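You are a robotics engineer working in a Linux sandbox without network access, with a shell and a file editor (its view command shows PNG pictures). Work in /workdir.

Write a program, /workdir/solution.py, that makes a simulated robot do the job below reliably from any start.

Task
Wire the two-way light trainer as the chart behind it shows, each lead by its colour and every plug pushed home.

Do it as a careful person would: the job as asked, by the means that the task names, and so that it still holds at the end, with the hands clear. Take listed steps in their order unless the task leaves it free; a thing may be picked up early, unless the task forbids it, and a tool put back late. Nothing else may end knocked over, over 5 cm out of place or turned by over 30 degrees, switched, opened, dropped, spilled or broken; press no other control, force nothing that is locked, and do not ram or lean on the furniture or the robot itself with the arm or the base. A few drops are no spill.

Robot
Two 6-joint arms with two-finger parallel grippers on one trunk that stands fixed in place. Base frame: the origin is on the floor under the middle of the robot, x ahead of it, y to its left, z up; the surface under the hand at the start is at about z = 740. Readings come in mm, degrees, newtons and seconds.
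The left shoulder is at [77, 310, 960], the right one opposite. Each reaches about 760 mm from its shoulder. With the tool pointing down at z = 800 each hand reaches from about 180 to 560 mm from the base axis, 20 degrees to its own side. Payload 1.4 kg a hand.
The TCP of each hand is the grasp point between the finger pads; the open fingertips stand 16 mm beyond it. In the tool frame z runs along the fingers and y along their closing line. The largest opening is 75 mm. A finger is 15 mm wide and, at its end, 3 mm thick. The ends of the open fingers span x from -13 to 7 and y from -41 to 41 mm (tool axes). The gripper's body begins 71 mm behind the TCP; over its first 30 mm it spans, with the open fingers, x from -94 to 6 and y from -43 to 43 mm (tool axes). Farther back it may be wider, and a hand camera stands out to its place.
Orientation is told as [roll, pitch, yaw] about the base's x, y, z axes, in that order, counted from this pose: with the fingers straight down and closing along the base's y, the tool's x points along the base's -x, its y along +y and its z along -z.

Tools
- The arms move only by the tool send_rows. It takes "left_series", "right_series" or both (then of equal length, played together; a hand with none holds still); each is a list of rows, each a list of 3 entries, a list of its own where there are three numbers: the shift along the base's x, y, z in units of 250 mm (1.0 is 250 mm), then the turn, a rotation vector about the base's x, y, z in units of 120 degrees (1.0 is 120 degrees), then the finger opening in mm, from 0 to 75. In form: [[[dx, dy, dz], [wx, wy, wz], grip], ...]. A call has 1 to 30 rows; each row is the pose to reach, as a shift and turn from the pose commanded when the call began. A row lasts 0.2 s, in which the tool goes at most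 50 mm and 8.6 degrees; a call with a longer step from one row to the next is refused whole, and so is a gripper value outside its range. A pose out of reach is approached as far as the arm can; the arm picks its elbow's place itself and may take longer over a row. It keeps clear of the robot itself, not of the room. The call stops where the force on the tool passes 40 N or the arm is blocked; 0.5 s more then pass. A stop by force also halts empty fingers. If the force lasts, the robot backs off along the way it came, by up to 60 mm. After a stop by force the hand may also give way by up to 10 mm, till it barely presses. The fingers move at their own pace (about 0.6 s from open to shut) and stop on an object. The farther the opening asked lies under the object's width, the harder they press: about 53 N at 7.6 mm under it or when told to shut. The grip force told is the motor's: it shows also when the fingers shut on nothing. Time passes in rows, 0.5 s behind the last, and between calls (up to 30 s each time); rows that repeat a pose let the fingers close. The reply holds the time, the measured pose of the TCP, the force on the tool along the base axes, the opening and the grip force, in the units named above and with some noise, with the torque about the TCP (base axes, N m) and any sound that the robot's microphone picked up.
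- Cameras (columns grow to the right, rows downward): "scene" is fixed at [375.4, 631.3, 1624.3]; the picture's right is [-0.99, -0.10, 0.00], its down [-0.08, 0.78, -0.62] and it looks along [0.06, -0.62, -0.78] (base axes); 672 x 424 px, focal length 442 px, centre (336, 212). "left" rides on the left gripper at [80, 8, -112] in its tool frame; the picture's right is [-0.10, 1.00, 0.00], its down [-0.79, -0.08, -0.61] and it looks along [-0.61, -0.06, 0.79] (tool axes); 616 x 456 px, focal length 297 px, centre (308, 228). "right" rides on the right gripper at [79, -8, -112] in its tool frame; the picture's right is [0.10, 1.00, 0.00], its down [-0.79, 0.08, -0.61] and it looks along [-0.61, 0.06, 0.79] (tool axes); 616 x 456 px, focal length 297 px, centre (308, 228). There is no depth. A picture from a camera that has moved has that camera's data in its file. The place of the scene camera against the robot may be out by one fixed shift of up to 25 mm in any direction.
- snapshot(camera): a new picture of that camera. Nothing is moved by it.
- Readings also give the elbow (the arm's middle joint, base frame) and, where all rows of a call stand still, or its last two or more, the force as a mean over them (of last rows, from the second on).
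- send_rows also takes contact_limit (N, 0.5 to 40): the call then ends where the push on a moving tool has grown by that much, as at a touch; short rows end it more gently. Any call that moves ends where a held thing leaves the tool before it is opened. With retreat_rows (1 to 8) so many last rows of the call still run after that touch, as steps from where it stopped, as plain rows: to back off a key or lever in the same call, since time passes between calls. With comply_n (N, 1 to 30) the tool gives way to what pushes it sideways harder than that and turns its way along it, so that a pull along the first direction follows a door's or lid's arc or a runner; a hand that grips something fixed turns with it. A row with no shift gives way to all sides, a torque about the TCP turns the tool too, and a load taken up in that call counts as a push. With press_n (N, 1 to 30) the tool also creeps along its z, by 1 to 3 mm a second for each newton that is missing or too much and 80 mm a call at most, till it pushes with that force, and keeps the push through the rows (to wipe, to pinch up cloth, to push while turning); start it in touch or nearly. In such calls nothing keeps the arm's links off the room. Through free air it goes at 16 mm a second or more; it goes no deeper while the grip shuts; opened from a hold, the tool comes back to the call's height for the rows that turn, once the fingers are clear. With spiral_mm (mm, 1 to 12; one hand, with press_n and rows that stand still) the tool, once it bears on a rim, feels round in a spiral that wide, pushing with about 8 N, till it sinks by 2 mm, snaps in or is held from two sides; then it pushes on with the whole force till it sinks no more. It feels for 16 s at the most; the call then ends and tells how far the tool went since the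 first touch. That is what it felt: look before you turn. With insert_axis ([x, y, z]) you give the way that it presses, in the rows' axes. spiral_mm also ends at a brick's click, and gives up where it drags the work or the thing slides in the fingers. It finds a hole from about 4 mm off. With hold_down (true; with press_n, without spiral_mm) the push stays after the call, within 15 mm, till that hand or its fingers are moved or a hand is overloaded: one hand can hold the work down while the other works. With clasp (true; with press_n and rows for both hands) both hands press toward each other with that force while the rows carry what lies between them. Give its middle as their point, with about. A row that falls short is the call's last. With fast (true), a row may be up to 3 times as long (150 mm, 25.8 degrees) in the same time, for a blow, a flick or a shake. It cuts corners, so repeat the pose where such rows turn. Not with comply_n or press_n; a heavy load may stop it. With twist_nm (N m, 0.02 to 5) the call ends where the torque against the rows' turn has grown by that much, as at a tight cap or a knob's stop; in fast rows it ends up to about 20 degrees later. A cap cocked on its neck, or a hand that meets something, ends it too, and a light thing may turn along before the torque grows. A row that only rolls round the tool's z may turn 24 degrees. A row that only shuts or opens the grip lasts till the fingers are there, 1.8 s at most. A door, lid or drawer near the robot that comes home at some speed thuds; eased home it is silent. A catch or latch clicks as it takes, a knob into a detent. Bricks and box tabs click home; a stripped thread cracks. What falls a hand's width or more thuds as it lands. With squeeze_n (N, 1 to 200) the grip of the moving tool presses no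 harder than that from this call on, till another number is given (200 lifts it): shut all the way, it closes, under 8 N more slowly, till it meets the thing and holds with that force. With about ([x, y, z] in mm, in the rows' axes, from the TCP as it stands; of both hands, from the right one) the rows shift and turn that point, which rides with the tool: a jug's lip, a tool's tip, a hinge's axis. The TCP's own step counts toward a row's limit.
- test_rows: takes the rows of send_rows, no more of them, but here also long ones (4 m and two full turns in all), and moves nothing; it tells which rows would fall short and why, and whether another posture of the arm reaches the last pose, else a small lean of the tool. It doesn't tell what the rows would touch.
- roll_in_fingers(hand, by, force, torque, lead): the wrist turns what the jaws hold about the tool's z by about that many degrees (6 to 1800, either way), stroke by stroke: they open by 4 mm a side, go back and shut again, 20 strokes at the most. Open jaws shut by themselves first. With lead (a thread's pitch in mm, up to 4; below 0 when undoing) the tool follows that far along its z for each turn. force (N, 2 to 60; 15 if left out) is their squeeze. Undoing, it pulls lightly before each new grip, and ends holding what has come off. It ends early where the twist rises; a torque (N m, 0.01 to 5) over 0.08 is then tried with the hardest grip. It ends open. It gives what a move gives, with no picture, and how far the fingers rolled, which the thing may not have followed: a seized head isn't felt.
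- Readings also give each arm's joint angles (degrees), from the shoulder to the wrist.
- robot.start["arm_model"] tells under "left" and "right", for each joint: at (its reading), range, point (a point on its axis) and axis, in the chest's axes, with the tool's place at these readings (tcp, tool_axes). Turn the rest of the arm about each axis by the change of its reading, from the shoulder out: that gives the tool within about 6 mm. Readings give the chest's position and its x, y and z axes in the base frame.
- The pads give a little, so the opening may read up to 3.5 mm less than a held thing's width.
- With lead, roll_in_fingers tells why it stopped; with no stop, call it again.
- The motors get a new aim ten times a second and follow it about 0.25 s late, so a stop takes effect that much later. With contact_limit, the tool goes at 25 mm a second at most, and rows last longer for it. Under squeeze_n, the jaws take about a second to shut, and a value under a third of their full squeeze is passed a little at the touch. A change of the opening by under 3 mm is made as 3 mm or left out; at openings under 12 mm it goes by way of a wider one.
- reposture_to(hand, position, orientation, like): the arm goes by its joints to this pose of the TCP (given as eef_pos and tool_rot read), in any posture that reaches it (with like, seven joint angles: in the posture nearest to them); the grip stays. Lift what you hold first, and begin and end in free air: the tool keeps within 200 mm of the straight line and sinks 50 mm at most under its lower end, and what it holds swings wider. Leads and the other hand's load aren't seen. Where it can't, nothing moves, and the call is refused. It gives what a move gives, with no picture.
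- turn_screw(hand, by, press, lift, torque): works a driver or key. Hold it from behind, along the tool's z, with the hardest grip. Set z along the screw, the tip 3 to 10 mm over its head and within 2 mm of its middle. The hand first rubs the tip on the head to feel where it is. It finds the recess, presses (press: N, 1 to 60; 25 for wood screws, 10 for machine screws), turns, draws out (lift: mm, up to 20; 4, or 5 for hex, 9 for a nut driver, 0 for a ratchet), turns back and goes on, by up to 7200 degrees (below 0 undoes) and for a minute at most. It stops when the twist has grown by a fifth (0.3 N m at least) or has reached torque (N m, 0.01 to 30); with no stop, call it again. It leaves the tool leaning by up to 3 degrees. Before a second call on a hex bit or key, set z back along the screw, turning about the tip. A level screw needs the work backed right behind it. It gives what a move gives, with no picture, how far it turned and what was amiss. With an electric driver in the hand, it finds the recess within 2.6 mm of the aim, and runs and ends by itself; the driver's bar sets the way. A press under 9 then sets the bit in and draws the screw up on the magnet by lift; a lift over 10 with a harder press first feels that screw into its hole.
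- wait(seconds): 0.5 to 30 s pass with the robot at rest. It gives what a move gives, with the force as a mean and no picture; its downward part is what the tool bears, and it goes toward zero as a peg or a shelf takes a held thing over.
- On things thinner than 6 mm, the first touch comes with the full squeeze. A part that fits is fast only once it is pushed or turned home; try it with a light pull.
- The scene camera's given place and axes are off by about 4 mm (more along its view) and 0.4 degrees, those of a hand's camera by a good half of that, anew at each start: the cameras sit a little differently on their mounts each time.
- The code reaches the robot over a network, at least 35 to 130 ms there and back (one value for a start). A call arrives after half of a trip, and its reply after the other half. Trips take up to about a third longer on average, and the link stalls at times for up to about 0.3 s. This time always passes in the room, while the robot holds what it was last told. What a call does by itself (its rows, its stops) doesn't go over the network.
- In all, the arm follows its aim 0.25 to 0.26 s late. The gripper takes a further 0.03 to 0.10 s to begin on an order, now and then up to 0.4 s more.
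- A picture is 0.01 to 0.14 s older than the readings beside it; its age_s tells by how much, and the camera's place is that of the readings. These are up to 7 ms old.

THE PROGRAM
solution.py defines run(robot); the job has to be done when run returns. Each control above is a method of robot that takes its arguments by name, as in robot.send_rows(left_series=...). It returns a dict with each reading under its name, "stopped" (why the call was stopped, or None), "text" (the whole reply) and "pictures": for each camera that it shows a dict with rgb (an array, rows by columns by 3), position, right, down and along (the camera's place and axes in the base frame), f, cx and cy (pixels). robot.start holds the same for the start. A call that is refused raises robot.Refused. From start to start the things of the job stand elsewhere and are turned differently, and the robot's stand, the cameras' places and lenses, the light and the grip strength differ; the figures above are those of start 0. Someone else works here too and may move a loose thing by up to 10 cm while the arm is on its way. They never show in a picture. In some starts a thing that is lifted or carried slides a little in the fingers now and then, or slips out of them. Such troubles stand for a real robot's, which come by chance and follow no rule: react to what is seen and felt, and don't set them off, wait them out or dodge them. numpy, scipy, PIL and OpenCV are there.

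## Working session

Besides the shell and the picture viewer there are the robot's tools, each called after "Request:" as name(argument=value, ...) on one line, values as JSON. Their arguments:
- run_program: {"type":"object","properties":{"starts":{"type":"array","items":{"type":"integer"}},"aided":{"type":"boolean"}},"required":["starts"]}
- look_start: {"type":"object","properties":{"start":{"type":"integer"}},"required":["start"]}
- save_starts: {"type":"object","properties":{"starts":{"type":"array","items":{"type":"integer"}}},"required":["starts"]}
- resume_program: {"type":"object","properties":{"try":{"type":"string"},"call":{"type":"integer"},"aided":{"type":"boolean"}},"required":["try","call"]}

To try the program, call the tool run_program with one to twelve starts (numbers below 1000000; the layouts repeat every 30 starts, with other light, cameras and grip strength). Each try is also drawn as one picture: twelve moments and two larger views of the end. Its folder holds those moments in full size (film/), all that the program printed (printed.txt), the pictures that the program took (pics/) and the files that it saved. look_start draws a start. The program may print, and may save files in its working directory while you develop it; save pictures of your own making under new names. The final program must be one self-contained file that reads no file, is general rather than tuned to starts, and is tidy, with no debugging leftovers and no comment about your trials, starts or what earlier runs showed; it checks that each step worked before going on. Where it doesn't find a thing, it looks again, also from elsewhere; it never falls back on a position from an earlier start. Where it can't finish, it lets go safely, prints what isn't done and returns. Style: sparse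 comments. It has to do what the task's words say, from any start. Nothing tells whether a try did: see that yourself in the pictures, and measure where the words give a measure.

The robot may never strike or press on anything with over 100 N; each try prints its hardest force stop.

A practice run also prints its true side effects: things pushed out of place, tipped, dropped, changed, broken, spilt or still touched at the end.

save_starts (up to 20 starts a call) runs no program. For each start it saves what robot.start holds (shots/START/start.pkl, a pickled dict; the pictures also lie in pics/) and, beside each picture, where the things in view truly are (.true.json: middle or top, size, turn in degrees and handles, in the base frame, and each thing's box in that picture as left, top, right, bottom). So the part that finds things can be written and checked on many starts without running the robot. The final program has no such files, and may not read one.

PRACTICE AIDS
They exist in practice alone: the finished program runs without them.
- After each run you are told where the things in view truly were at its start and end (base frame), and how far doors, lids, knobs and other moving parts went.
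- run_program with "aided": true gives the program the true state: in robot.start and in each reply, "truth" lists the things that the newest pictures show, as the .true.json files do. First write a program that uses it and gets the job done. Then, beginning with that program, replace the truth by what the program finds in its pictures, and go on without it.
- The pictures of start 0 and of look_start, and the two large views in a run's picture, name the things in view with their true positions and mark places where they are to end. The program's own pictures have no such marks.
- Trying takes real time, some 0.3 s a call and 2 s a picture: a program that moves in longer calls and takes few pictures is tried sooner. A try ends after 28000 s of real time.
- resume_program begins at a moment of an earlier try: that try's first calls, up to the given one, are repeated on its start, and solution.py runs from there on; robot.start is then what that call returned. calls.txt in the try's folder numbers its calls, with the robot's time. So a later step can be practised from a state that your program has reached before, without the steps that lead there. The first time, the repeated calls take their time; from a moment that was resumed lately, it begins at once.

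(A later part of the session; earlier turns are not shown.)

```bash
cd /workdir && sed -n 521,1000p solution.py
```

```text
        self.add(arm, lambda place, errors: arm.tool(q, errors)(tips)[:, 2:].min(0) - TABLE)

    def add(self, arm, misfit):
        self.records.append((arm, misfit))
        x = np.concatenate([self.place] + [arm.errors for arm in self.arms])
        spread = np.r_[1e3, 1e3, 1.5, 1e2, self.SPREAD, self.SPREAD]
        mean = np.r_[self.place[:2], TABLE + SOCKET_HEIGHT, self.place[3], np.zeros(22)]
        rows = []
        for arm, misfit in self.records[:12] + self.records[12:][-28:]:
            index = np.r_[:4, np.arange(11) + 4 + 11 * self.arms.index(arm)]
            r = misfit(x[:4], x[index[4:]])
            J = np.zeros((len(r), len(x)))
            for i, y in zip(index, x[index] + 0.05 * np.eye(15)):
                J[:, i] = (misfit(y[:4], y[4:]) - r) / 0.05
            rows.append((r, J))
        step = np.zeros(len(x))
        for i in range(5):
            A, b = np.diag(spread ** -2.0), (mean - x) / spread ** 2
            for r, J in rows:
                weight = 1 / (1 + norm(r + J @ step) ** 2 / (4 + 2 * len(r))) if i else 1.0
                A, b = A + weight * J.T @ J, b - weight * J.T @ r
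            step = np.linalg.solve(A, b)
        x = x + step
        self.place = x[:4]
        for i, arm in enumerate(self.arms):
            arm.errors = x[4 + 11 * i:15 + 11 * i]
def ring(x, radius):
    t = np.radians(np.arange(0, 360, 45))
    return np.stack([0 * t + x, radius * np.cos(t), radius * np.sin(t)], -1)


PLUG_BODY = np.vstack([corners((1 - BODY, BODY - 1), (-HALF, HALF), (-4.4, 4.4)),
                       corners((1 - BODY, BODY - 1), (-4.4, 4.4), (-HALF, HALF)), ring(-BODY, 5.2), ring(BODY, 5.2)])
PLUG_TAIL = np.vstack([ring(-BODY, 3.9), ring(-TAIL, 2.5)])
PLUG_PIN = np.vstack([ring(BODY, 2.0), ring(PIN, 2.0)])
TRAINER_SOLIDS = [corners((-2, 102), (-271, 271), (-40, 36)), corners((12, 92), (-225, 105), (34, 50)),
                  corners((25, 80), (-215, -163), (34, 72))]
FLANKS = corners(np.arange(-13, 14), np.r_[-16:-8, 9:17], (2 - HALF,))
PLUG_TOP = corners(np.arange(-13, 13), np.arange(-3, 3.1, 1), (HALF,))

Plug = collections.namedtuple('Plug', 'score pose dirt')


def colour_features(rgb, free=1.0):
    """Log ratios red/green and blue/green and log brightness, with the wood as reference."""
    image = rgb.astype(np.float32)
    r, g, b = np.moveaxis(image + 1, -1, 0)
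    wood = (r > 1.08 * g) & (r < 1.5 * g) & (b < 0.75 * g) & (b > 0.42 * g) & (g > 70) & (free > 0)
    if wood.sum() > 500:
        image = image * (np.float32([205, 165, 100]) / np.median(image[wood], 0))
        image[(r > 248) & (g > 215) & (b > 0.45 * g) & (b < 0.8 * g)] = 230, 185, 112  # wood in glare
    r, g, b = np.moveaxis(np.log(blur(image, 0.6) + 10), -1, 0)
    return r - g, b - g, (r + g + b) / 3


def colour_map(features, colour):
    red, blue, light = features
    tests = {
        'blue': lambda: [ramp(blue - red, -0.1, 0.45), ramp(blue, -0.1, 0.1)],
        'green': lambda: [ramp(red, -0.05, -0.4), ramp(blue, -0.1, -0.35)],
        'orange': lambda: [ramp(red, 0.33, 0.52), ramp(blue + 0.5 * light, 1.85, 1.65) + ramp(light, 4.45, 4.65)],
        'brown': lambda: [ramp(red + 0.25 * blue, 0.14, 0.26), ramp(light, 4.85, 4.5), ramp(blue, -0.95, -0.75)],
        'grey': lambda: [ramp(blue - red, -0.55, -0.3), ramp(blue - red, 0.3, 0.1), ramp(red, -0.2, -0.08),
                         ramp(light, 4.1, 4.4)],
        'black': lambda: [ramp(light, 4.7, 4.3), ramp(red, 0.36, 0.24), ramp(red, -0.25, -0.1), ramp(blue, 0.3, 0.1)],
        'shade': lambda: [ramp(blue + 0.4 * np.maximum(0, 3.9 - light), -0.33, -0.43)],
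        'wood': lambda: [ramp(red, 0.08, 0.14), ramp(red, 0.45, 0.36), ramp(blue, -0.28, -0.38), ramp(light, 4.2, 4.5)],
        'yellow': lambda: [ramp(blue, -0.85, -1.05), ramp(red, 0.42, 0.34), ramp(red, 0.0, 0.08), ramp(light, 4.3, 4.5)],
    }
    return np.min(tests[colour](), 0).astype(np.float32)


def strangers(colour):
    """The bright colours that cannot be taken for this one."""
    return [c for c in ('green', 'blue', 'orange') if c != colour and (c, colour) != ('orange', 'brown')]


def yellow_labels(rgb, camera):
    """Trainer poses suggested by its yellow supply label."""
    mask = colour_map(colour_features(rgb), 'yellow') > 0.5
    mask = cv2.morphologyEx(mask.astype(np.uint8), cv2.MORPH_CLOSE, np.ones((3, 3), np.uint8))
    found = []
    for contour in cv2.findContours(mask, cv2.RETR_EXTERNAL, cv2.CHAIN_APPROX_NONE)[0]:
        if len(contour) > 30:
            outline = camera.on_level(contour[:, 0], TABLE + SOCKET_HEIGHT + YELLOW_LABEL[2])[:, :2].astype(np.float32)
            centre, size, angle = cv2.minAreaRect(outline)
            if 50 < min(size) and max(size) < 110 and cv2.contourArea(outline) > 0.7 * size[0] * size[1]:
                poses = Pose(np.r_[centre, TABLE + SOCKET_HEIGHT], rot_z(angle + np.arange(4) * 90)) @ Pose(-YELLOW_LABEL * [1, 1, 0])
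                facing = np.abs(wrap(poses.yaw - heading(poses.p))).argmin()
                found.append((abs(min(size) - 72) + abs(max(size) - 80), poses[facing]))
    return found


def lying(x, y, yaw, table=TABLE):
    return Pose(np.stack([x, y, 0 * x + table + HALF], -1), rot_z(yaw))


class Patch:
    """An enlarged cut-out of some maps, on which solids can be drawn to a fraction of a pixel."""

    def __init__(self, camera, maps, centre, radius):
        depth = max((centre - camera.pose.p) @ camera.pose.R[:, 2], 40.0)
        zoom = 2.5 * depth / camera.f
        size = int(2.5 * 2 * radius)
        self.camera = Camera(camera.pose, camera.f * zoom,
                             (camera.centre - camera.project(centre)) * zoom + size / 2)
        warp = np.c_[np.eye(2) * zoom, self.camera.centre - camera.centre * zoom]
        self.maps = [cv2.warpAffine(m, warp, (size, size)) for m in maps]

    def draw(self, solids, pose):
        mask = np.zeros(self.maps[0].shape, np.uint8)
        for solid in solids:
            hull = cv2.convexHull((self.camera.project(pose(solid)) * 16).astype(np.int32))
            cv2.fillConvexPoly(mask, hull, 255, cv2.LINE_AA, 4)
        return mask.astype(np.float32) / 255


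def climb(score, start, steps, evaluations=90):
    simplex = np.vstack([start, start + np.diag(steps)])
    return minimize(lambda x: -score(x), start, method='Nelder-Mead',
                    options={'initial_simplex': simplex, 'maxfev': evaluations, 'xatol': 0.1, 'fatol': 1e9}).x


class TableScan:
    """Looks for plugs that lie on the table in one picture."""

    def __init__(self, view, trainer, solids):
        self.camera, self.trainer = view.camera, trainer
        self.free = view.free * (1 - self.camera.silhouette(map(trainer, solids), view.rgb.shape, 1))
        self.features = colour_features(view.rgb, self.free)
        self.wood = colour_map(self.features, 'wood')
        self.other = {c: colour_map(self.features, c) for c in CHART}
        # The blurred rim of a blue cord looks grey, and wood in deep shade looks black.
        shade = self.other['black'] * colour_map(self.features, 'shade')
        self.other['black'] -= cv2.morphologyEx(shade, cv2.MORPH_OPEN, np.ones((4, 4), np.uint8)).clip(0, shade)
        self.other['grey'] *= 1 - cv2.dilate(self.other['blue'], np.ones((5, 5), np.uint8))

    def sees(self, points):
        steep = norm(points - self.camera.pose.p) < 2.0 * (self.camera.pose.p[2] - TABLE)
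        return steep & (self.camera.sample([self.free], points)[0] > 0.99)

    def candidates(self, colour, centre, radius):
        """Peaks of a bar-shaped filter, turned in steps, over the table seen from above."""
        axis = np.arange(-radius, radius + 1, 2.0)
        y, x = np.meshgrid(centre[1] + axis, centre[0] + axis)
        points = np.stack([x, y, 0 * x + TABLE + HALF], -1)
        own, wood, free = self.camera.sample([self.other[colour] * self.free, self.wood * self.free, self.free], points)
        own *= np.linalg.norm(points - self.camera.pose.p, axis=-1) < 3.0 * (self.camera.pose.p[2] - TABLE)
        dy, dx = np.meshgrid(np.arange(-24, 25, 2.0), np.arange(-24, 25, 2.0))
        responses = []
        for angle in np.radians(np.arange(0, 180, 15)):
            along = np.abs(dx * np.cos(angle) + dy * np.sin(angle))
            across = np.abs(dy * np.cos(angle) - dx * np.sin(angle))
            core, flank = 1.0 * (along < 15) * (across < 5), 1.0 * (along < 15) * (across > 11) * (across < 17)
            responses.append(cv2.filter2D(own, -1, core / core.sum() - 0.7 * flank / flank.sum()))
        best = np.max(responses, 0) * (blur(wood, 10) > 0.15 * blur(free, 10))
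        peaks = np.argwhere((best > 0.42) & (best == cv2.dilate(best, np.ones((5, 5), np.uint8))))
        peaks = sorted(map(tuple, peaks), key=lambda rc: -best[rc])[:6]
        return [np.array([x[rc], y[rc], 15.0 * np.argmax([r[rc] for r in responses])]) for rc in peaks]

    def fit(self, colour, start):
        """Fits the plug's outline; returns its score and pose."""
        others = np.max([m for c, m in self.other.items() if c != colour], 0) * (1 - self.other[colour])
        patch = Patch(self.camera, [self.other[colour], others, self.free, self.wood], lying(*start).p, 62)
        own, others, free, wood = patch.maps
        gain = (2 * own - 1 + 0.7 * others) * free
        x = climb(lambda x: (gain * patch.draw([PLUG_BODY, PLUG_TAIL], lying(*x))).sum(), start, [2, 2, 8])
        pose = lying(*x)
        body = patch.draw([PLUG_BODY], pose)
        margin = cv2.dilate(body, np.ones((19, 19), np.uint8)) - cv2.dilate(body, np.ones((7, 7), np.uint8))

        def share(image, mask, unseen):
            return ((image * mask * free).sum() + 20 * unseen) / ((mask * free).sum() + 20)

        def outside(solid):
            return patch.draw([solid], pose) * (1 - body)

        cord = max(share(own, outside(np.vstack([ring(-TAIL, 1), ring(-TAIL - 16, 1) + [0, s, -1]])), 0.4)
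                   for s in range(-8, 9, 2))
        score = (share(own + 0.5 * others, body, 0) - share(own, margin, 0)
                 + 0.4 * (share(own, outside(PLUG_TAIL), 0.4) + cord - 2)
                 - 0.3 * share(own, outside(PLUG_PIN * [1, 1.8, 1.8]), 0.4)
                 - 0.3 * share(own, outside(np.vstack([ring(PIN + 3, 1.5), ring(PIN + 12, 1.5)])), 0.2)
                 - ramp(share(wood, margin, 0), 0.25, 0.0) * 0.5
                 - ramp((body * free).sum() / (body.sum() + 1), 0.85, 0.3))
        return score, pose

    def dirt(self, colour, pose):
        """How much lies where the fingers would go; a cord across the plug counts double."""
        free = self.free * (1 - self.camera.silhouette([pose(PLUG_BODY)], self.free.shape, 3))
        wood, own, seen = self.camera.sample([self.wood, self.other[colour], free], pose(FLANKS)[None])
        seen *= (self.trainer.inv() @ pose)(FLANKS)[:, 0] > TABLE_EDGE + 4
        bright = np.max([self.other[c] for c in strangers(colour)], 0)
        return (((1 - wood + own) * seen).sum() / (seen.sum() + 20)
                + self.camera.sample([bright], pose(PLUG_TOP)[None])[0].mean())

    def plugs(self, colour, centre, radius):
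        fits = [self.fit(colour, start + [0, 0, flip])
                for start in self.candidates(colour, centre, radius) for flip in (0, 180)]
        found = []
        for score, pose in sorted(fits, key=lambda f: -f[0]):
            if score > 0.3 and all(norm(pose.p - other.pose.p) > 11 for other in found):
                found.append(Plug(score, pose, self.dirt(colour, pose)))
        return found

    def cord(self, colour, near):
        """The piece of cord that runs through or close by a pose, or None."""
        shift, turn, _ = corners(np.arange(-12, 12.1, 0.5), np.arange(-30, 31, 10), (0,)).T
        poses = near @ Pose(np.outer(shift, [0, 1, 0]), rot_z(turn))
        core, flanks = [self.camera.sample([self.other[colour] * self.free], poses(corners(np.arange(-9, 10), ys, (2 - HALF,))))[0]
                        for ys in ((-1, 0, 1), (-6, 6))]
        score = core.mean(1) - flanks.mean(1) - np.abs(shift) / 80
        return poses[score.argmax()] if score.max() > 0.3 else None


class TableMap:
    """The table round the trainer as last seen from above: bare wood and each lead's colour."""
    POINTS = corners(np.arange(-200, 261, 2), np.arange(-560, 561, 2), (2 - SOCKET_HEIGHT,)).reshape(231, 561, 3)
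    TURNS = np.array([0, 8, -8, 20, -20])

    def __init__(self):
        self.layers = {name: np.zeros(self.POINTS.shape[:2], np.float32) for name in ('wood', *CHART)}
        self.age()

    def age(self):
        self.range = np.full(self.POINTS.shape[:2], np.inf)

    def update(self, scan):
        """Takes over what a scan shows, unless it was seen from much closer since anything was moved."""
        points = scan.trainer(self.POINTS)
        distance = norm(points - scan.camera.pose.p)
        seen = scan.sees(points) & (self.POINTS[..., 0] > TABLE_EDGE) & (distance < self.range + 40)
        self.range[seen] = np.minimum(self.range, distance)[seen]
        for name, image in {'wood': scan.wood, **scan.other}.items():
            self.layers[name][seen] = scan.camera.sample([blur(image, 0.6)], points)[0][seen]

    def at(self, name, points):
        cells = np.float32((points[..., :2] - self.POINTS[0, 0, :2]) / 2)
        return cv2.remap(self.layers[name], cells[..., 1], cells[..., 0], cv2.INTER_LINEAR)

    def course(self, colour, plug):
        """Points along a plug and its short lead."""
        return np.vstack([plug([[PIN, 0, 0], [0, 0, 0]])[:, :2], self.trace(colour, plug([-TAIL, 0, 0]), plug.yaw + 180, 340)])

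    def touches(self, path, colour):
        return (self.at(colour, path[:, None] + 14 * direction(np.arange(0, 360, 10))[:, :2]) > 0.7).sum() > 4

    def lumps(self, colour):
        """The middles of patches that may be one or two plugs of a colour."""
        mask = cv2.morphologyEx(np.uint8(self.layers[colour] > 0.5), cv2.MORPH_OPEN, np.ones((4, 4), np.uint8))
        _, _, stats, middles = cv2.connectedComponentsWithStats(mask)
        points = [self.POINTS[int(row), int(col)] for (col, row), area in zip(middles, stats[:, 4]) if 30 < area < 330]
        return [point for point in points if abs(point[1]) < 500]

    def trace(self, colour, start, yaws, length):
        """Follows a cord from a point in steps of 5 mm, as far as it shows."""
        yaws = np.atleast_1d(yaws)
        paths, scores = np.tile(start[:2], (len(yaws), 1, 1)), np.zeros(len(yaws))
        best, best_path = 0, paths[0]
        for _ in range(int(length / 5)):
            yaws = yaws[:, None] + self.TURNS
            ends = paths[:, -1:] + 5 * direction(yaws)[..., :2]
            fresh = (norm(ends[:, :, None] - paths[:, None, :-3]) > 5).all(-1)
            own = self.at(colour, ends) * fresh - 0.5 * sum(self.at(other, ends) for other in strangers(colour))
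            scores = (scores[:, None] + 2.5 * own - self.at('wood', ends) - 0.15
                      - np.abs(self.TURNS) / 50).ravel()
            order, ends, yaws = np.argsort(-scores), ends.reshape(-1, 2), yaws.ravel()
            keep = order[np.sort(np.unique(np.c_[ends // 2, yaws // 12][order], axis=0, return_index=True)[1])[:200]]
            paths = np.concatenate([paths[keep // len(self.TURNS)], ends[keep, None]], 1)
            yaws, scores = yaws[keep], scores[keep]
            if scores[0] > best:
                best, best_path = scores[0], paths[0]
            elif scores[0] < best - 16:
                break
        return best_path


def plug_edges():
    """Points on the edges that show in the fingers, with their normals, weights and whether they are on the outline."""
    edges = [((14.4, y, 5.4), (0.5, 0, 0.87), 1.0, True) for y in (-4, -3.3, -2.6, 2.6, 3.3, 4)]
    edges += [((-14.2, y, 5.6), (0.5, 0, 0.87), 0.6, False) for y in (-3, -1, 1, 3)]
    for s in (1, -1):
        edges += [((-14.4, 4.2 * s, -5.3), (-0.5, 0.2 * s, -0.85), 0.7, True),
                  ((-14.5, 5.2 * s, -4.8), (-0.35, 0.7 * s, -0.6), 0.7, True),
                  ((-14.3, 5.9 * s, -3), (0, s, 0), 0.4, True), ((-23.5, 2.5 * s, 0), (0, s, 0), 0.3, False)]
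    return map(np.array, zip(*edges))


def fit_hold(view, colour, hold):
    """Corrects the pose of the plug in the fingers by its edges in the picture."""
    features = colour_features(view.rgb, view.free)
    image = np.log(blur(view.rgb.astype(np.float32), 0.5) + 12)
    wood, own = colour_map(features, 'wood'), colour_map(features, colour)
    points, normals, weights, outline = plug_edges()
    changes = corners(np.arange(-10, 10.1, 1), np.arange(-4, 4.1, 1 / 3), np.arange(-12, 26.1, 2))
    pitch = changes[:, 2]
    doubt = 1.2 * np.log1p(norm(changes[:, :2] / [3.5, 1.6]) ** 2) + np.where(pitch < 0, 1, 0.5) * np.log1p((pitch / 3.5) ** 2)
    # A plug that lay nose down was higher, and nearer than it seemed.
    slope = np.sin(np.radians(np.maximum(pitch, 0)))
    changes = changes + np.outer(np.maximum(BODY * slope, PIN * slope - 4), [-1.5, 1, 0])
    plugs = hold.inv() @ Pose(np.insert(changes[:, :2], 1, 0, 1), about(1, pitch))
    inner, outer = [view.in_hand.sample([image], plugs(points + d * normals))[0] for d in (-0.6, 0.6)]
    contrast = norm(inner - outer)
    score = contrast / (contrast + 0.2)
    deep, far = [view.in_hand.sample([wood, own], plugs(points + d * normals)) for d in (-1.5, 1.5)]
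    score += outline * (-0.6 * deep[0] + (0.4 * (deep[1] - far[1]) if colour in ('green', 'blue', 'orange') else 0))
    total = score @ weights - doubt
    best = total.argmax()
    near = np.exp(4 * (total - total[best])) * (np.abs(changes - changes[best]) <= (4, 2, 4)).all(1)
    x, z, pitch = near @ changes / near.sum()
    return (hold.inv() @ Pose([x, 0, z], about(1, pitch))).inv()


def cover(view, colour, hold):
    """The share of the held plug's top that shows a colour."""
    image = colour_map(colour_features(view.rgb, view.free), colour)
    return view.in_hand.sample([image], hold.inv()(PLUG_TOP)[None])[0].mean()


def shows(view, trainer, plug, colour):
    """Whether a plug is seen at a pose in the trainer frame, as far as no other cord covers it."""
    features = colour_features(view.rgb, view.free)
    images = [colour_map(features, c) for c in (colour, *strangers(colour))]
    own, *others = [share.mean() for share in view.camera.seen_from(trainer).sample(images, plug(PLUG_TOP)[None])]
    return own > 0.5 - min(0.6 * sum(others), 0.3)


def plug_gap(view, trainer, home, colour):
    """How far a plug stands out from its place in a socket; one that does not show counts as far out."""
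    if not shows(view, trainer, home, colour):
        return 4.0
    camera = view.camera.seen_from(trainer)
    image = np.log(blur(view.rgb.astype(np.float32), 0.5) + 12)
    points, normals, _, outline = plug_edges()
    points = points + np.outer(np.where(outline, 2.0, 0.5), [1, 0, 0])
    gaps = np.arange(-0.6, 8, 0.1)
    inner, outer = [camera.sample([image], home.moved(np.outer(gaps, [-1, 0, 0]))(points + d * normals))[0] for d in (-0.6, 0.6)]
    contrast = norm(inner - outer)
    return gaps[(contrast / (contrast + 0.3))[:, normals[:, 0] != 0].sum(1).argmax()]


# A dying swing, which lets the joints settle in the middle of their friction.
DITHER = np.outer((-0.7, 0.6, -0.5, 0.4, -0.3, 0.15, 0.0), STICTION * [1, 1.35, -1, 1, 1, 1])
STRAIN = np.array([2.5, 3.2, 3.2, 5.5, 5.5, 6.0])


def glide(arm, start, goal, step=44.0, straight=True):
    """Tool poses from one joint vector to another, turning as the joints would."""
    a, b, count = arm.fk(start), arm.fk(goal), 1
    while True:
        poses = []
        for s in np.linspace(0, 1, count + 1):
            pose, line = arm.fk(start + (goal - start) * s), a.p + (b.p - a.p) * s
            poses.append(Pose(line if straight else np.r_[pose.p[:2], line[2]], pose.R))
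        worst = max(max(norm(u.p - v.p) / step, norm(rotvec(u.R @ v.R.T)) / 7.8) for u, v in zip(poses, poses[1:]))
        if worst <= 1:
            return poses[1:]
        count = max(count + 1, int(count * worst))


def route(arm, goals, **manner):
    return [pose for start, goal in zip(goals, goals[1:]) for pose in glide(arm, start, goal, **manner)]


def evenly(goals):
    """Joint goals along the same way, smoothed so that a dangling plug does not start to swing."""
    way = np.r_[0, np.cumsum(norm(np.diff(goals, axis=0)) + 1e-6)]
    steps = np.linspace(0, way[-1], int(np.clip(way[-1] / 2.5, 8, 25)))
    path = np.array([np.interp(steps, way, angles) for angles in np.transpose(goals)]).T
    return uniform_filter1d(np.pad(path, ((3, 3), (0, 0)), 'edge'), 6, axis=0, mode='nearest')[1:]


def row_to(arm, pose):
    return [((pose.p - arm.aim.p) / 250).tolist(), (rotvec(pose.R @ arm.aim.R.T) / 120).tolist(), float(arm.grip)]


class Rig:
    """Moves the arms and takes pictures."""

    def __init__(self, robot):
        self.robot = robot
        self.arms = [Arm(robot.start, side) for side in SIDES]
        self.snapped = False

    def reaches(self, arm, tool):
        """Whether the robot, asked without moving it, finds a pose clear of its own body."""
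        rows = {arm.side + '_series': [row_to(arm, arm.fk(arm.posture(tool)))]}
        return arm.leeway(tool) > 10 or 'no clear posture' not in self.robot.test_rows(**rows)['text']

    def play(self, arm, path):
        """Plays a list of tool poses; returns why it stopped, or None."""
        while path:
            rows = list(itertools.takewhile(lambda row: norm(row[1]) < 1.25, (row_to(arm, pose) for pose in path[:30])))
            reply = self.robot.send_rows(**{arm.side + '_series': rows})
            arm.read(reply)
            self.snapped |= 'snap' in str(reply.get('heard'))
            short = 'out of reach' in reply['text'] and norm(arm.force) < 6
            arm.aim = arm.fk(arm.q) if reply['stopped'] or short else path[len(rows) - 1]
            arm.cmd, path = arm.joints_of(arm.aim, arm.q), path[len(rows):]
            if reply['stopped']:
                return reply['stopped']
        return None

    def drive(self, arm, goals, then=(), **manner):
        """Goes through joint goals, which may lie beyond what the hand touches, and then through offsets."""
        return self.play(arm, route(arm, [arm.cmd, *goals], **manner) + route(arm, [goals[-1], *(goals[-1] + d for d in then)]))

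    def held_back(self, arm, force):
        stretch = np.interp(arm.q[2], (30, 70), (1, 0))
        return (norm(arm.force) > force + 3.5 * stretch and (np.abs(arm.cmd - arm.q) > STRAIN * (1 + 1.6 * stretch)).any()
                or norm(arm.aim.p - arm.fk(arm.q).p) > 32 + 25 * stretch)

    def go(self, arm, goals, **manner):
        """A move that is meant to touch nothing; returns how far the joints then lag."""
        stopped = self.drive(arm, goals, **manner)
        if stopped:
            raise Setback(stopped)
        if self.held_back(arm, 6):
            self.drive(arm, [arm.q])
            raise Setback('the hand is held back')
        return arm.cmd - arm.q

    def move(self, arm, *goals, **manner):
        if goals:
            self.go(arm, goals, **manner)
            arm.allow_for_lag()

    def creep(self, arm, near, goal, within):
        """Comes up to near with each joint already turning towards goal; returns their lag, which then stays the same."""
        way, line = np.sign(goal - near), arm.fk(goal).p - arm.fk(near).p
        run, lead = way * np.maximum(0.6 * np.abs(goal - near) + STICTION, 2.8 * STICTION), 0.7 * way * STICTION
        for i in range(6):
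            lag = self.go(arm, [near + lead - share * run for share in (1, 1, 0.75, 0.5, 0.25, 0)], step=20)
            off = norm(np.cross(arm.fk(arm.q).p - arm.fk(near).p, line)) / norm(line)
            if i and off < within + 1.2 * max(0, i - 2):
                return lag
            lead = (lead + lag) / 2 if i else lag
        raise Setback('the hand does not come into line')

    def tow(self, arm, *goals):
        """Moves what is held in short stages, and backs off if a lead holds it back."""
        path = route(arm, [arm.cmd, *goals], step=27)
        while path:
            stage = 57 if norm(arm.force) < 4.5 else 30
            back, count = arm.cmd, 1 + sum(norm(pose.p - arm.aim.p) < stage for pose in path[1:5])
            stopped, path = self.play(arm, path[:count]), path[count:]
            self.check_held(arm)
            if stopped or self.held_back(arm, 4) or norm(arm.force) > np.interp(arm.q[2], (30, 70), (13, 9)):
                self.drive(arm, [back])
                raise Setback('a lead is caught')

    def holding(self, arm):
        return arm.grip < 2 and arm.opening > arm.load

    def check_held(self, arm):
        if not self.holding(arm):
            raise Setback('the fingers are empty')

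    def set_grip(self, arm, opening):
        arm.grip = opening
        self.play(arm, [arm.aim])

    def look(self, arm):
        reply = self.robot.snapshot(camera=arm.side)
        view = View(arm, reply['pictures'][arm.side])
        return view


OPEN, SHUT, PINCH = 26.0, 11.2, 18.0
STANDOFF = 14.0
FLEX = 0.4
RELAY = 25.0
LANE = -115.0
ROLLS = (0, 12, -12, 24, -24, 35, -35, 45, -45)
CAMERA_SOLID = corners((60, 100), (-30, 30), (-92, -135))
MOTOR_SOLID = corners((5, -90), (-55, 55), (-100, -200))
# Room that is better left alone: the chart behind the trainer and the bench to its sides.
SOFT_SOLIDS = [corners((200, 450), (-330, 330), (-40, 300)), corners((-190, 450), (540, 900), (-40, 30)),
               corners((-190, 450), (-900, -560), (-40, 30))]
```

```bash
cd /workdir && sed -n 1001,1480p solution.py
```

```text
Plan = collections.namedtuple('Plan', 'cost risk arm target tool turn tilt roll skew direct', defaults=[None] * 8)
Tug = collections.namedtuple('Tug', 'cost arm target tool skew goal spot roll', defaults=[None] * 6 + [0])


def hand_points(opening):
    return np.unique([a + (b - a) * s for solid in gripper_solids(opening) + [CAMERA_SOLID, MOTOR_SOLID]
                      for a, b in itertools.combinations(solid, 2) if norm(a - b) > 10
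                      for s in (0, 0.25, 0.5, 0.75, 1)], axis=0)


def clearance(tools, points, solids):
    points = tools(points).astype(np.float32)
    low, high, least = points.min(1), points.max(1), np.full(len(points), 99.0)
    for solid in solids:
        a, b = np.float32(solid.min(0)), np.float32(solid.max(0))
        close = ((low < b + 15) & (high > a - 15)).all(1)
        gap = np.maximum(a - points[close], points[close] - b)
        least[close] = np.minimum(least[close], (norm(np.maximum(gap, 0)) + np.minimum(gap.max(-1), 0)).min(-1))
    return least


def grasp_poses(turn, tilt, roll, along, opening):
    """Tool poses in the frame of a lying plug, with the fingertips on the table."""
    R = hand_rotation(0, tilt, roll)
    z = -HALF - (R @ fingertips(opening).T)[..., 2, :].min(-1)
    hand = Pose(np.stack([-(R @ [2, 0, 16])[..., 0], -z * R[..., 2, 1] / R[..., 1, 1], z], -1), R)
    return Pose(np.multiply.outer(along, [1, 0, 0]), rot_z(turn)) @ hand


def at_socket(socket, depth, R=np.eye(3), offset=(0, 0)):
    """A plug's pose in the trainer frame, with the tip of its pin at that depth."""
    return Pose([depth, SOCKET_Y[socket] + offset[0], offset[1]], R) @ Pose([-PIN, 0, 0])


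def cord_root(socket):
    return np.array([-50.0, SOCKET_Y[socket], 0])


def spots_at(points, yaw):
    """Poses of lying plugs in the trainer frame."""
    return lying(points[..., 0], points[..., 1], yaw, -SOCKET_HEIGHT)


def backwards(hold):
    return abs(hand_angles(hold.R)[0]) > 90


def aloft(arm, hold, colour, points, clear=70):
    """Tool poses, high up, from which a held lead hangs with its lower pin that far over these points."""
    way, extra = (points - arm.base) * [1, 1, 0], CORD_LENGTH[colour] - 300
    yaw, tilt = heading(way), np.interp(norm(way), (280, 600), (47, 77)) + 0.21 * extra
    ahead = -70 if backwards(hold) else -30 if colour in LONG else 22
    return Pose(points * [1, 1, 0] + ahead * direction(yaw) + [0, 0, TABLE + 368 + 0.93 * extra + clear], hand_rotation(yaw, tilt))


class Planner:
    """Chooses arms, grasps and places to lay a plug down. Costs are on one scale; 30 is a doubtful step."""

    def __init__(self, calibration, seated):
        self.calibration, self.seated = calibration, seated
        self.arms, self.table, self.failures = calibration.arms, TableMap(), []
        self.turn, self.skew, self.roll, self.tilt, self.along = np.array(list(itertools.product(
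            (0, 180), (0, 10, -10, 20, -20, 30, -30), (0, 8, -8, 16, -16), (25, 16, 34, 6, 42), (-3, -7))), float).T
        self.grasps = grasp_poses(self.turn + self.skew, self.tilt, self.roll, self.along * (1 - np.abs(self.skew) / 30), OPEN)
        self.holds = grasp_poses(0, self.tilt[:10], 0, self.along[:10], SHUT)
        self.style = (0.2 * np.abs(self.tilt - 32) + 0.2 * np.abs(self.roll) + self.roll ** 2 / 50 + self.turn / 40
                      + 2 * np.maximum(0, self.tilt + np.abs(self.roll) / 2 - 41)
                      + 0.1 * np.abs(self.skew) + self.skew ** 2 / 100 - 0.3 * (self.along + 3))
        self.open_hand, self.shut_hand = hand_points(OPEN), hand_points(SHUT)

    @property
    def trainer(self):
        return self.calibration.trainer

    def solids(self):
        return TRAINER_SOLIDS + [corners((-44, 0), SOCKET_Y[s] + np.array([-7, 7]), (-7, 7)) for s in self.seated]

    def table_cost(self, arm, tools):
        """The cost of putting the open hand at each of these poses; infinite where it cannot go."""
        leeway = np.minimum(arm.leeway(tools), arm.leeway(tools.moved([0, 0, 25])))
        cost, reached = np.full(len(leeway), np.inf), leeway > 1
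        if reached.any():
            local = self.trainer.inv() @ tools[reached]
            cords = [corners((-80, -44), SOCKET_Y[s] + np.array([-15, 15]), (-30, 4)) for s in self.seated]
            hard = clearance(local, self.open_hand, self.solids())
            soft = clearance(local, self.open_hand, SOFT_SOLIDS + cords)
            sight = tools[reached](np.linspace(arm.stated_mount.p - [0, 0, 26], [25, 0, 16], 12))
            hidden = (np.abs(sight) < STAND - [30, 15, 25]).all(-1).any(-1)
            cost[reached] = np.where(hard < 3, np.inf, 5 * ramp(leeway[reached], 10, 0) + 12 * ramp(hard, 14, 3)
                                     + 15 * ramp(soft, 5, -30) + 30 * hidden)
        return cost

    def socket_cost(self, arm, holds, socket, start=-STANDOFF - 6, margin=0):
        """The cost of pushing a plug home, for each roll about its pin and each way of holding it."""
        costs = []
        for roll in ROLLS:
            home, before = [at_socket(socket, depth, about(0, roll)) @ holds for depth in (HOME, start)]
            leeway = np.minimum(arm.leeway(self.trainer @ home, 10), arm.leeway(self.trainer @ before, 3))
            room = clearance(home, self.shut_hand, TRAINER_SOLIDS)
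            costs.append(np.where((leeway < margin) | (room < margin / 2), np.inf, 10 * np.maximum(0, -leeway)
                                  + abs(roll) / 6 + roll ** 2 / 144 + 8 * ramp(leeway, 15, 0) + 12 * ramp(room, 7, 0)))
        return np.array(costs)

    def past_failures(self, point, skew=0, roll=0):
        return sum(8 + 12 * ramp(np.abs(skew - failed.skew) + np.abs(roll - failed.roll), 25, 0)
                   for failed in self.failures if norm(failed.target.p - point) < 15)

    def pick(self, plug, socket):
        """The best way to pick a plug up: straight for its socket, or else to lay it down better."""
        tools, best = plug @ self.grasps, Plan(np.inf, np.inf)
        style = self.style + self.past_failures(plug.p, self.skew, self.roll)
        for arm in self.arms:
            onward = np.minimum(np.resize(self.socket_cost(arm, self.holds, socket).min(0), len(style)) + self.turn, RELAY)
            cost = style + onward + 1e4 * (arm.leeway(tools) < 1)
            for batch in np.array_split(np.argsort(cost), 20):
                if cost[batch[0]] > min(best.cost, 1e3):
                    break
                total = cost[batch] + self.table_cost(arm, tools[batch])
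                if total.min() < best.cost:
                    i = batch[total.argmin()]
                    best = Plan(total.min(), total.min() - onward[i], arm, plug, tools[i], self.turn[i], self.tilt[i],
                                self.roll[i], self.skew[i], onward[i] < RELAY)
        return best

    def taken(self, points, colour):
        return 1 - np.minimum(self.table.at('wood', points) + self.table.at(colour, points), 1)

    def clutter(self, spots, colour, doubt):
        footprint = spots(corners(np.linspace(-20 - doubt, 26 + doubt, 18), np.linspace(-18 - doubt, 18 + doubt, 16), (0,)))
        return self.taken(footprint, colour).mean(1)

    def propping(self, spots, colour):
        """How much a plug's cord would rest on others that are still high, close to their sockets."""
        behind = spots(corners(np.arange(-76, -20, 4), (-6, 0, 6), (0,)))
        return (self.taken(behind, colour) * ramp(behind[..., 0], -150, -110)).mean(1)

    def best_spots(self, spots, cost, colour, socket, doubt=0.0):
        """Which of these places suit a plug that is to be taken on to a socket; returns them with their costs."""
        cost, tools = cost + 80 * self.clutter(spots, colour, doubt), self.trainer @ spots @ self.grasps[0]
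        takers = [(arm, min(self.socket_cost(arm, self.holds[:1], socket).min(), RELAY)) for arm in self.arms]
        best = np.argsort(cost + np.min([extra + 45 * (arm.leeway(tools) < 1) for arm, extra in takers], 0))[:200]
        return best, cost[best] + np.min([extra + np.minimum(self.table_cost(arm, tools[best]), 45)
                                          for arm, extra in takers], 0)

    def resting_place(self, arm, hold, colour, socket, anchor, nearby):
        """Where to lay a held plug so that some arm can take it from there to its socket."""
        grid = corners(np.arange(-140, -50, 12), np.arange(-378, 379, 18), np.arange(-120, 121, 20))
        spots = spots_at(grid, grid[:, 2])
        cord, tools = spots([[-55, 0, 0]])[:, 0], self.trainer @ spots @ hold
        cost = (0.02 * np.abs(grid[:, 2]) + 0.01 * np.abs(grid[:, 1] - SOCKET_Y[socket]) + 10 * ramp(cord[:, 0], -165, -200)
                + 80 * self.propping(spots, colour) + 1e3 * (arm.leeway(tools) < 1)
                + sum(5 * ramp(norm(tools.p - failed.target.p), 45, 25) for failed in self.failures[:-1]))
        if anchor is None:
            cost += 8 * ramp(cord[:, 0], -135, -185)
        else:
            cost += np.maximum(0, norm(cord - cord_root(anchor)) + 130 - CORD_LENGTH[colour]) / 2
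        if nearby:
            cost += 0.15 * np.abs(norm((tools.p - arm.tool().p)[:, :2]) - 45)
        best, cost = self.best_spots(spots, cost, colour, socket)
        cost += self.table_cost(arm, tools[best])
        if cost.min() > 500:
            raise Setback('there is no place to lay the plug down')
        return self.trainer @ spots[best[cost.argmin()]]

    def landing(self, arm, hold, colour, y, socket):
        """Where to let the dangling twin down while the held plug is brought to y: the cost, the aim and where it ends."""
        grid = corners(np.arange(-130, -53, 8), np.r_[-230:-89:10, 90:231:10], (0,))
        spots = spots_at(grid + [0, y, 0], heading(grid - [LANE, 0, 0]))
        # It hangs back towards the robot, and is dragged along where the cord runs out.
        drag = np.outer(np.clip(grid[:, 1], -140, 140) - grid[:, 1], [0, 0.6 * (colour in SHORT), 0])
        rests = spots.moved(drag + [-20, 0, 0])
        cost = (20 * (grid[:, 1] * (SOCKET_Y[socket] - y) < 0) + 0.03 * (230 - np.abs(grid[:, 1]))
                + 10 * ramp(grid[:, 0], -105, -135) + 40 * self.clutter(rests.moved(drag), colour, 8)
                + 1e3 * (arm.leeway(aloft(arm, hold, colour, (self.trainer @ spots @ Pose([PIN, 0, 0])).p)) < 2))
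        best, cost = self.best_spots(rests, cost, colour, socket, 10)
        i = best[cost.argmin()]
        return cost.min(), self.trainer @ spots[i], self.trainer @ rests[i]

    def traces(self, colour, anchor, plug):
        """Guesses at a free plug's cord: points from the plug's end on, the length of cord up to each, and a cost."""
        if plug is not None:
            path = self.table.trace(colour, plug([-TAIL, 0, 0]), plug.yaw + 180, 270)
            yield path, 5.0 * np.arange(len(path)), 0
        if anchor is not None:
            path = self.table.trace(colour, cord_root(anchor), 180, CORD_LENGTH[colour])
            yield path[::-1], CORD_LENGTH[colour] - 10 - 5.0 * np.arange(len(path))[::-1], 0
        for lump in self.table.lumps(colour)[:4]:
            if plug is None or norm(lump - plug.p) > 25:
                path = self.table.trace(colour, lump, np.arange(0, 360, 20), 200)
                yield path, 5.0 * np.arange(len(path)) - TAIL, 25

    def pinches(self, colour, anchor, path, lengths, doubt):
        """The clearest points of a traced cord, each with the best way to pinch it."""
        cords, lengths = spots_at(path[2:-2], heading(path[:-4] - path[4:]))[::3], lengths[2:-2:3]
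        core, flanks = [cords(corners(np.arange(-12, 13, 2), ys, (0,))) for ys in ((0,), (-13, -10, -7, 7, 10, 13))]
        raised = (anchor is not None) & (CORD_LENGTH[colour] - lengths < 105)
        costs = (30 * (1 - self.table.at(colour, core).mean(1)) + 90 * (1 - self.table.at('wood', flanks).mean(1))
                 + lengths / 20 + 1e3 * (raised | (lengths < 20)) + [self.past_failures(p) for p in self.trainer(cords.p)])
        turn, skew, tilt = corners((0, 180), (0, 22, -22, 44, -44, 58, -58), (7, 14, 22, 32, 42)).T
        grasps = grasp_poses(turn + skew, tilt, 0, 0 * turn, PINCH)
        for i in np.argsort(costs)[:12]:
            tools = self.trainer @ cords[i] @ grasps
            for arm in self.arms:
                cost = costs[i] + self.table_cost(arm, tools) + skew ** 2 / 100 + 0.45 * (tilt - 6)
                if cost.min() < 100:
                    best = cost.argmin()
                    yield Tug(cost[best] + doubt, arm, self.trainer @ cords[i], tools[best], skew[best]), lengths[i]

    def drag(self, pinch, length, end, colour, socket, anchor):
        """Adds to a pinch the goal that leaves the trailing plug, now at end, in the best place."""
        start = self.trainer.inv()(pinch.target.p)
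        turn, far, _ = corners(np.arange(0, 360, 12), np.arange(30, 331, 20), (0,)).T
        shifts = far[:, None] * direction(turn)
        goals = start + shifts
        pull = (goals - end) * [1, 1, 0]
        moved = norm(pull) - length - TAIL
        line = end + np.linspace(0.1, 1, 16)[:, None, None] * pull
        barred = (((line[..., 0] > -4) & (line[..., 0] < 106) & (np.abs(line[..., 1]) < 275)).any(0) | (moved < 35)
                  | (goals[:, 0] < TABLE_EDGE + 30) | (goals[:, 0] > 160) | (np.abs(goals[:, 1]) > 490))
        swerve = np.abs(wrap(heading(pull) - heading(start - end)))
        barred |= swerve > 100 if anchor is None else norm(goals - cord_root(anchor)) > CORD_LENGTH[colour] - length - 30
        tools = Pose(pinch.tool.p + shifts @ self.trainer.R.T + [0, 0, 10], np.tile(pinch.tool.R, (len(far), 1, 1)))
        cost = (0.12 * swerve + far / 50 + (30 if anchor is None else 6) * ramp(goals[:, 0], -105, -150)
                + 1e3 * (barred | (pinch.arm.leeway(tools) < 1)))
        spots = spots_at(end + moved[:, None] * direction(heading(pull)), heading(-pull))
        best, cost = self.best_spots(spots, cost, colour, socket, 6)
        halfway = tools[best].moved((pinch.tool.p - tools[best].p) / 2 + [0, 0, 20])
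        cost += (self.table_cost(pinch.arm, tools[best]) + self.table_cost(pinch.arm, halfway)) / 3
        i = best[cost.argmin()]
        return pinch._replace(cost=pinch.cost + cost.min(), goal=tools[i], spot=self.trainer @ spots[i])

    def tug(self, colour, socket, anchor, plug):
        """The best way to draw a plug into the open by its cord."""
        best, plug = Tug(500), plug and self.trainer.inv() @ plug
        for path, lengths, doubt in self.traces(colour, anchor, plug):
            if len(path) > 6:
                end = np.r_[path[0], 0] + (lengths[0] + TAIL) * direction(heading(path[0] - path[4]))
                end = plug.p if plug and not doubt else end
                for pinch, length in sorted(self.pinches(colour, anchor, path, lengths, doubt), key=lambda p: p[0].cost):
                    if pinch.cost < best.cost:
                        best = min(best, self.drag(pinch, length, end, colour, socket, anchor), key=lambda t: t.cost)
        return best


class Approach:
    """A held plug in front of its socket."""

    def __init__(self, arm, frame, hold, socket, roll):
        self.arm, self.frame, self.hold, self.socket, self.roll = arm, frame, hold, socket, roll

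    @property
    def pin(self):
        return self.hold.inv()([PIN, 0, 0])

    def above(self, height):
        return height * about(0, self.roll)[1:, 2]

    def tool(self, depth, offset=(0, 0)):
        return self.frame @ at_socket(self.socket, depth, about(0, self.roll), offset) @ self.hold

    def aim(self, depth, force=0.0, offset=(0, 0), torque=(0, 0)):
        """Joint goal that pushes with a force; it bears down a little, as the tip rises under load."""
        q = self.arm.solve(self.tool(depth, offset))
        return q + self.arm.give(q, self.frame.R @ [force, 0, -0.15 * force], self.pin, self.frame.R @ [0, *torque])

    def push(self, force, torque=(0, 0)):
        return self.aim(HOME + FLEX * force, force, torque=torque)

    def tip(self):
        return (self.frame.inv() @ self.arm.tool())(self.pin) - [0, SOCKET_Y[self.socket], 0]

    def most_force(self):
        """The hardest push that the wrist bears in this posture."""
        return min(30, 26 / np.abs(self.aim(HOME, 1) - self.aim(HOME)).max())


CARRY, TRANSIT = TABLE + 120, TABLE + 155
SEATED_SOLIDS = (PLUG_BODY, PLUG_TAIL)
WIGGLE = np.array([(0, 0), (1, 0), (1, 0), (0, 0), (-1, 0), (-1, 0), (0, 0), (0, 1), (0, 1), (0, 0), (0, -1), (0, -1), (0, 0)])
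PECKS = (((0, 0.8), (0, 0.8), (0, 3.5), (0, -2)), ((0, 0.8), (0, 0.8), (0, 6), (-2.5, 1), (2.5, 1), (0, -4.5)))
ZONES = np.array([(100, 370, 0), (-85, 330, 0), (-85, 110, 0), (-85, -110, 0), (-85, -330, 0), (100, -370, 0)])

Choice = collections.namedtuple('Choice', 'rank doubt plug plan socket')


def colour_of(socket):
    return next(colour for colour in CHART if socket in CHART[colour])


def round_the_corner(x, y):
    """Stops, in the trainer frame, on the way from a point out into the lane before the panel."""
    if x > -50 and abs(y) > 250:
        side = np.sign(y) * max(abs(y), 335)
        return [(x, side), (LANE + 20, side)]
    return [(LANE + 20, y)] if x > -70 else []


class Job(Rig):
    def __init__(self, robot):
        super().__init__(robot)
        self.panel, self.calibration = Panel(), Calibration(self.arms)
        self.seated, self.loose, self.far_socket, self.crossings, self.perched = {}, {}, {}, set(), set()
        self.known, self.pushes, self.latched = {colour: [] for colour in CHART}, collections.Counter(), set()
        self.planner, self.busy, self.surveyed = Planner(self.calibration, self.seated), None, False

    @property
    def trainer(self):
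        return self.calibration.trainer

    def local(self, pose):
        return self.trainer.inv()(pose.p)

    def seated_solids(self):
        return [at_socket(socket, HOME)(solid) for socket in self.seated for solid in SEATED_SOLIDS]

    def rise(self, arm, height):
        tool = arm.tool()
        if tool.p[2] > height - 20:
            return []
        clear = tool.moved(25 * ([0, 0, 1] - tool.R[:, 1] * tool.R[2, 1]))
        return ([arm.solve(clear)] if arm.leeway(clear) > 0 else []) + [arm.over(clear, height)]

    def park(self, arm):
        azimuth = 35 * arm.sign
        place = arm.base + rot_z(azimuth) @ [230, 0, 90]
        if norm(arm.tool().p - place) > 40:
            self.move(arm, *self.rise(arm, TRANSIT), arm.near(place, azimuth, 0), straight=False)

    def travel(self, arm, goal):
        """Brings an empty hand over the top of things to a joint goal."""
        if self.busy is not arm:
            self.park(self.arms[1 - self.arms.index(arm)])
            self.busy = arm
        tool, goals = arm.tool(goal), []
        if norm((tool.p - arm.tool().p)[:2]) > 30 or np.abs(goal - arm.q)[5] > 25:
            goals = self.rise(arm, TRANSIT)
            if tool.p[2] < TRANSIT - 20:
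                goals.append(arm.over(tool, TRANSIT))
        self.move(arm, *goals, goal, straight=False)

    def sight(self, view, held=()):
        """Matches the panel; returns the trainer's pose as it stands to this arm just now."""
        guess = view.camera.seen_from(self.trainer)
        guesses, reach = [guess], (14, 14)
        if self.calibration.count(view.arm) < 2:
            guesses, reach = [guess.at(Pose(guess.pose.p + [dx, 0, 0], rot(turn) @ guess.pose.R))
                              for dx in range(-50, 51, 25) for turn in corners(*[(-5, 0, 5)] * 3)], (90, 40)
        camera, matched, share, covariance = self.panel.locate(view, guesses, reach, self.seated_solids() + list(held))
        if matched < 30 or share < 0.65:
            return None
        self.calibration.add_sighting(view, camera.pose, covariance)
        return view.camera.pose @ camera.pose.inv()

    def trainer_guesses(self):
        def suggested(pictures):
            found = [f for p in pictures for f in yellow_labels(np.asarray(p[0]), p[1])]
            return [pose for _, pose in sorted(found, key=lambda f: f[0])]

        pictures = self.robot.start['pictures']
        for names in (['scene'], SIDES):
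            yield from suggested([(pictures[n]['rgb'], stated_camera(pictures[n])) for n in names])
        for arm in self.arms:
            for azimuth in (-40, 0, 40):
                self.travel(arm, arm.near(arm.base + rot_z(azimuth) @ [300, 0, 110], azimuth, 15))
                view = self.look(arm)
                yield from suggested([(view.rgb, view.camera)])

    def calibrate(self, arm):
        middle = np.clip(self.trainer.inv()(arm.base)[1] - 230 * arm.sign, -170, 170)
        views = [View(arm, self.robot.start['pictures'][arm.side])]
        for x, y, z, yaw, tilt, roll in ((-140, 20, 100, -10, 12, 0), (-150, -80, 75, 10, 25, 10), (-120, 110, 110, -45, 15, -10),
                                         (-140, -30, 130, -5, 0, -12), (-100, -40, 60, 0, 25, 0), (-150, 60, 80, 25, 20, 0)):
            p = self.trainer([x, middle + y * arm.sign, z])
            self.travel(arm, arm.near(p, self.trainer.yaw + yaw * arm.sign, tilt, roll * arm.sign))
            views.append(self.look(arm))
            shift = fingertip_shift(arm, views)
            if shift is not None:
                arm.mount_shift = shift
            self.sight(views[-1])
            if self.calibration.count(arm) >= 5 or len(views) > 3 and not self.calibration.count(arm):
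                break
        return self.calibration.count(arm) >= 2

    def survey(self):
        for guess in self.trainer_guesses():
            self.calibration.place, self.calibration.records = np.r_[guess.p, guess.yaw], []
            lane = self.trainer([[LANE, y, 0] for y in range(-270, 271, 30)])
            arms = [arm for arm in self.arms if norm(lane - arm.base).min() < 580]
            if any([self.calibrate(arm) for arm in arms]):
                self.planner.arms = [arm for arm in arms if self.calibration.count(arm) >= 4 or self.calibrate(arm)]
                for zone in self.zones():
                    self.inspect(zone, CHART)
                self.note_crossings()
                self.surveyed = True
                return
        raise Lost('the trainer was not found')

    def zones(self, anchor=None):
        start = self.busy.tool().p if anchor is None else self.trainer(cord_root(anchor))
        return sorted(self.trainer(ZONES), key=lambda zone: norm(zone - start))

    def scan(self, arm):
        view = self.look(arm)
        return TableScan(view, self.trainer, TRAINER_SOLIDS + self.seated_solids())

    def inspect(self, point, colours=()):
        """Looks down on a part of the table, and brings the map and the known plugs up to date."""
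        point, yaw = np.r_[point[:2], TABLE + HALF], self.trainer.yaw
        arm = min(self.planner.arms, key=lambda a: norm(point - a.base) - 120 * (a is self.busy))
        arm.grip = 50
        self.travel(arm, arm.near(np.r_[point[:2], TRANSIT] - 15 * direction(yaw), yaw, 0))
        scan, new = self.scan(arm), []
        self.planner.table.update(scan)
        for colour in colours:
            found = [plug for plug in scan.plugs(colour, point, 180) if self.plausible(colour, plug.pose)]
            self.known[colour] = found + [
                old for old in self.known[colour] if all(norm(old.pose.p - plug.pose.p) > 25 for plug in found)
                and not (np.abs(old.pose.p - point).max() < 160 and scan.sees(old.pose.p[None, None]))]
            new += found
        return new

    def anchor(self, colour):
        return next((socket for socket in CHART[colour] if socket in self.seated), None)

    def wired(self, colour):
        return set(CHART[colour]) <= set(self.seated)

    def plausible(self, colour, pose):
        place, anchor = self.local(pose), self.anchor(colour)
        return (place[0] > TABLE_EDGE - 10 and abs(place[1]) < 520
                and (anchor is None or norm(place - cord_root(anchor)) < CORD_LENGTH[colour] + 50))

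    def plugs(self, colour, score=0.5):
        return [self.trainer.inv() @ plug.pose for plug in self.known[colour] if plug.score > score]

    def forget(self, colour, pose):
        self.known[colour] = [plug for plug in self.known[colour] if norm(plug.pose.p - pose.p) > 12]

    def openings(self, colour, plug):
        """The sockets that a plug may go to, with costs. A long lead gets no loop if its inner plug takes the near one."""
        sockets = [socket for socket in CHART[colour] if socket not in self.seated]
        if len(sockets) == 1 or colour in SHORT:
            return [(socket, 0) for socket in sockets]
        pin = self.trainer.R.T @ max(self.known[colour], key=lambda other: other.score).pose.R[:, 0]
        far = self.far_socket.setdefault(colour, max(sockets, key=lambda socket: SOCKET_Y[socket] * pin[1]))
        x, y, _ = np.transpose([self.local(plug.pose)] + [other.p for other in self.plugs(colour)])
        way = x + 0.3 * np.abs(y - SOCKET_Y[far])
        return [(far, 12)] if way[0] < way.max() - 5 else [(sum(sockets) - far, 0)]

    def edge_risk(self, colour, plug):
        """A lead springs open as one plug is lifted, which would push a twin that lies further out off the table."""
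        x = min((other.p[0] for other in self.plugs(colour, 0.35)), default=0)
        return 45 * ramp(x, -110, -160) * (x < self.local(plug.pose)[0] - 15)

    def choose(self, colour, anchor):
        """The most promising known plug of a colour, with a socket and a plan for it."""
        choices, landings = [], {}
        for plug in self.known[colour]:
            doubt = 60 * ramp(plug.score, 0.56, 0.3) + 70 * max(0, plug.dirt - 0.08)
            for socket, extra in self.openings(colour, plug):
                plan = self.planner.pick(plug.pose, socket)
                if anchor is None and colour in SHORT and plan.arm:
                    if (plan.arm, socket) not in landings:
                        twin = sum(CHART[colour]) - socket
                        landings[plan.arm, socket] = self.planner.landing(plan.arm, self.planner.holds[0], colour, SOCKET_Y[socket], twin)[0]
                    extra = min(landings[plan.arm, socket], 40) / 2 + self.edge_risk(colour, plug)
                choices.append(Choice(min(plan.cost, 85) + doubt + extra + 50 * (plug.score < 0.45), doubt, plug, plan, socket))
        return min(choices, key=lambda choice: choice.rank, default=None)

    def find(self, colour, anchor):
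        """Looks at the most promising plug, or else further afield, till the choice rests on a new picture."""
        zones, new = self.zones(anchor), []
        for _ in range(14):
            choice = self.choose(colour, anchor)
            if choice and not any(choice.plug is plug for plug in new):
                self.forget(colour, choice.plug.pose)
                new += self.inspect(choice.plug.pose.p, [colour])
            elif zones and (not choice or choice.plug.score < 0.45 or not choice.plan.arm):
                new += self.inspect(zones.pop(0), [colour])
            else:
```

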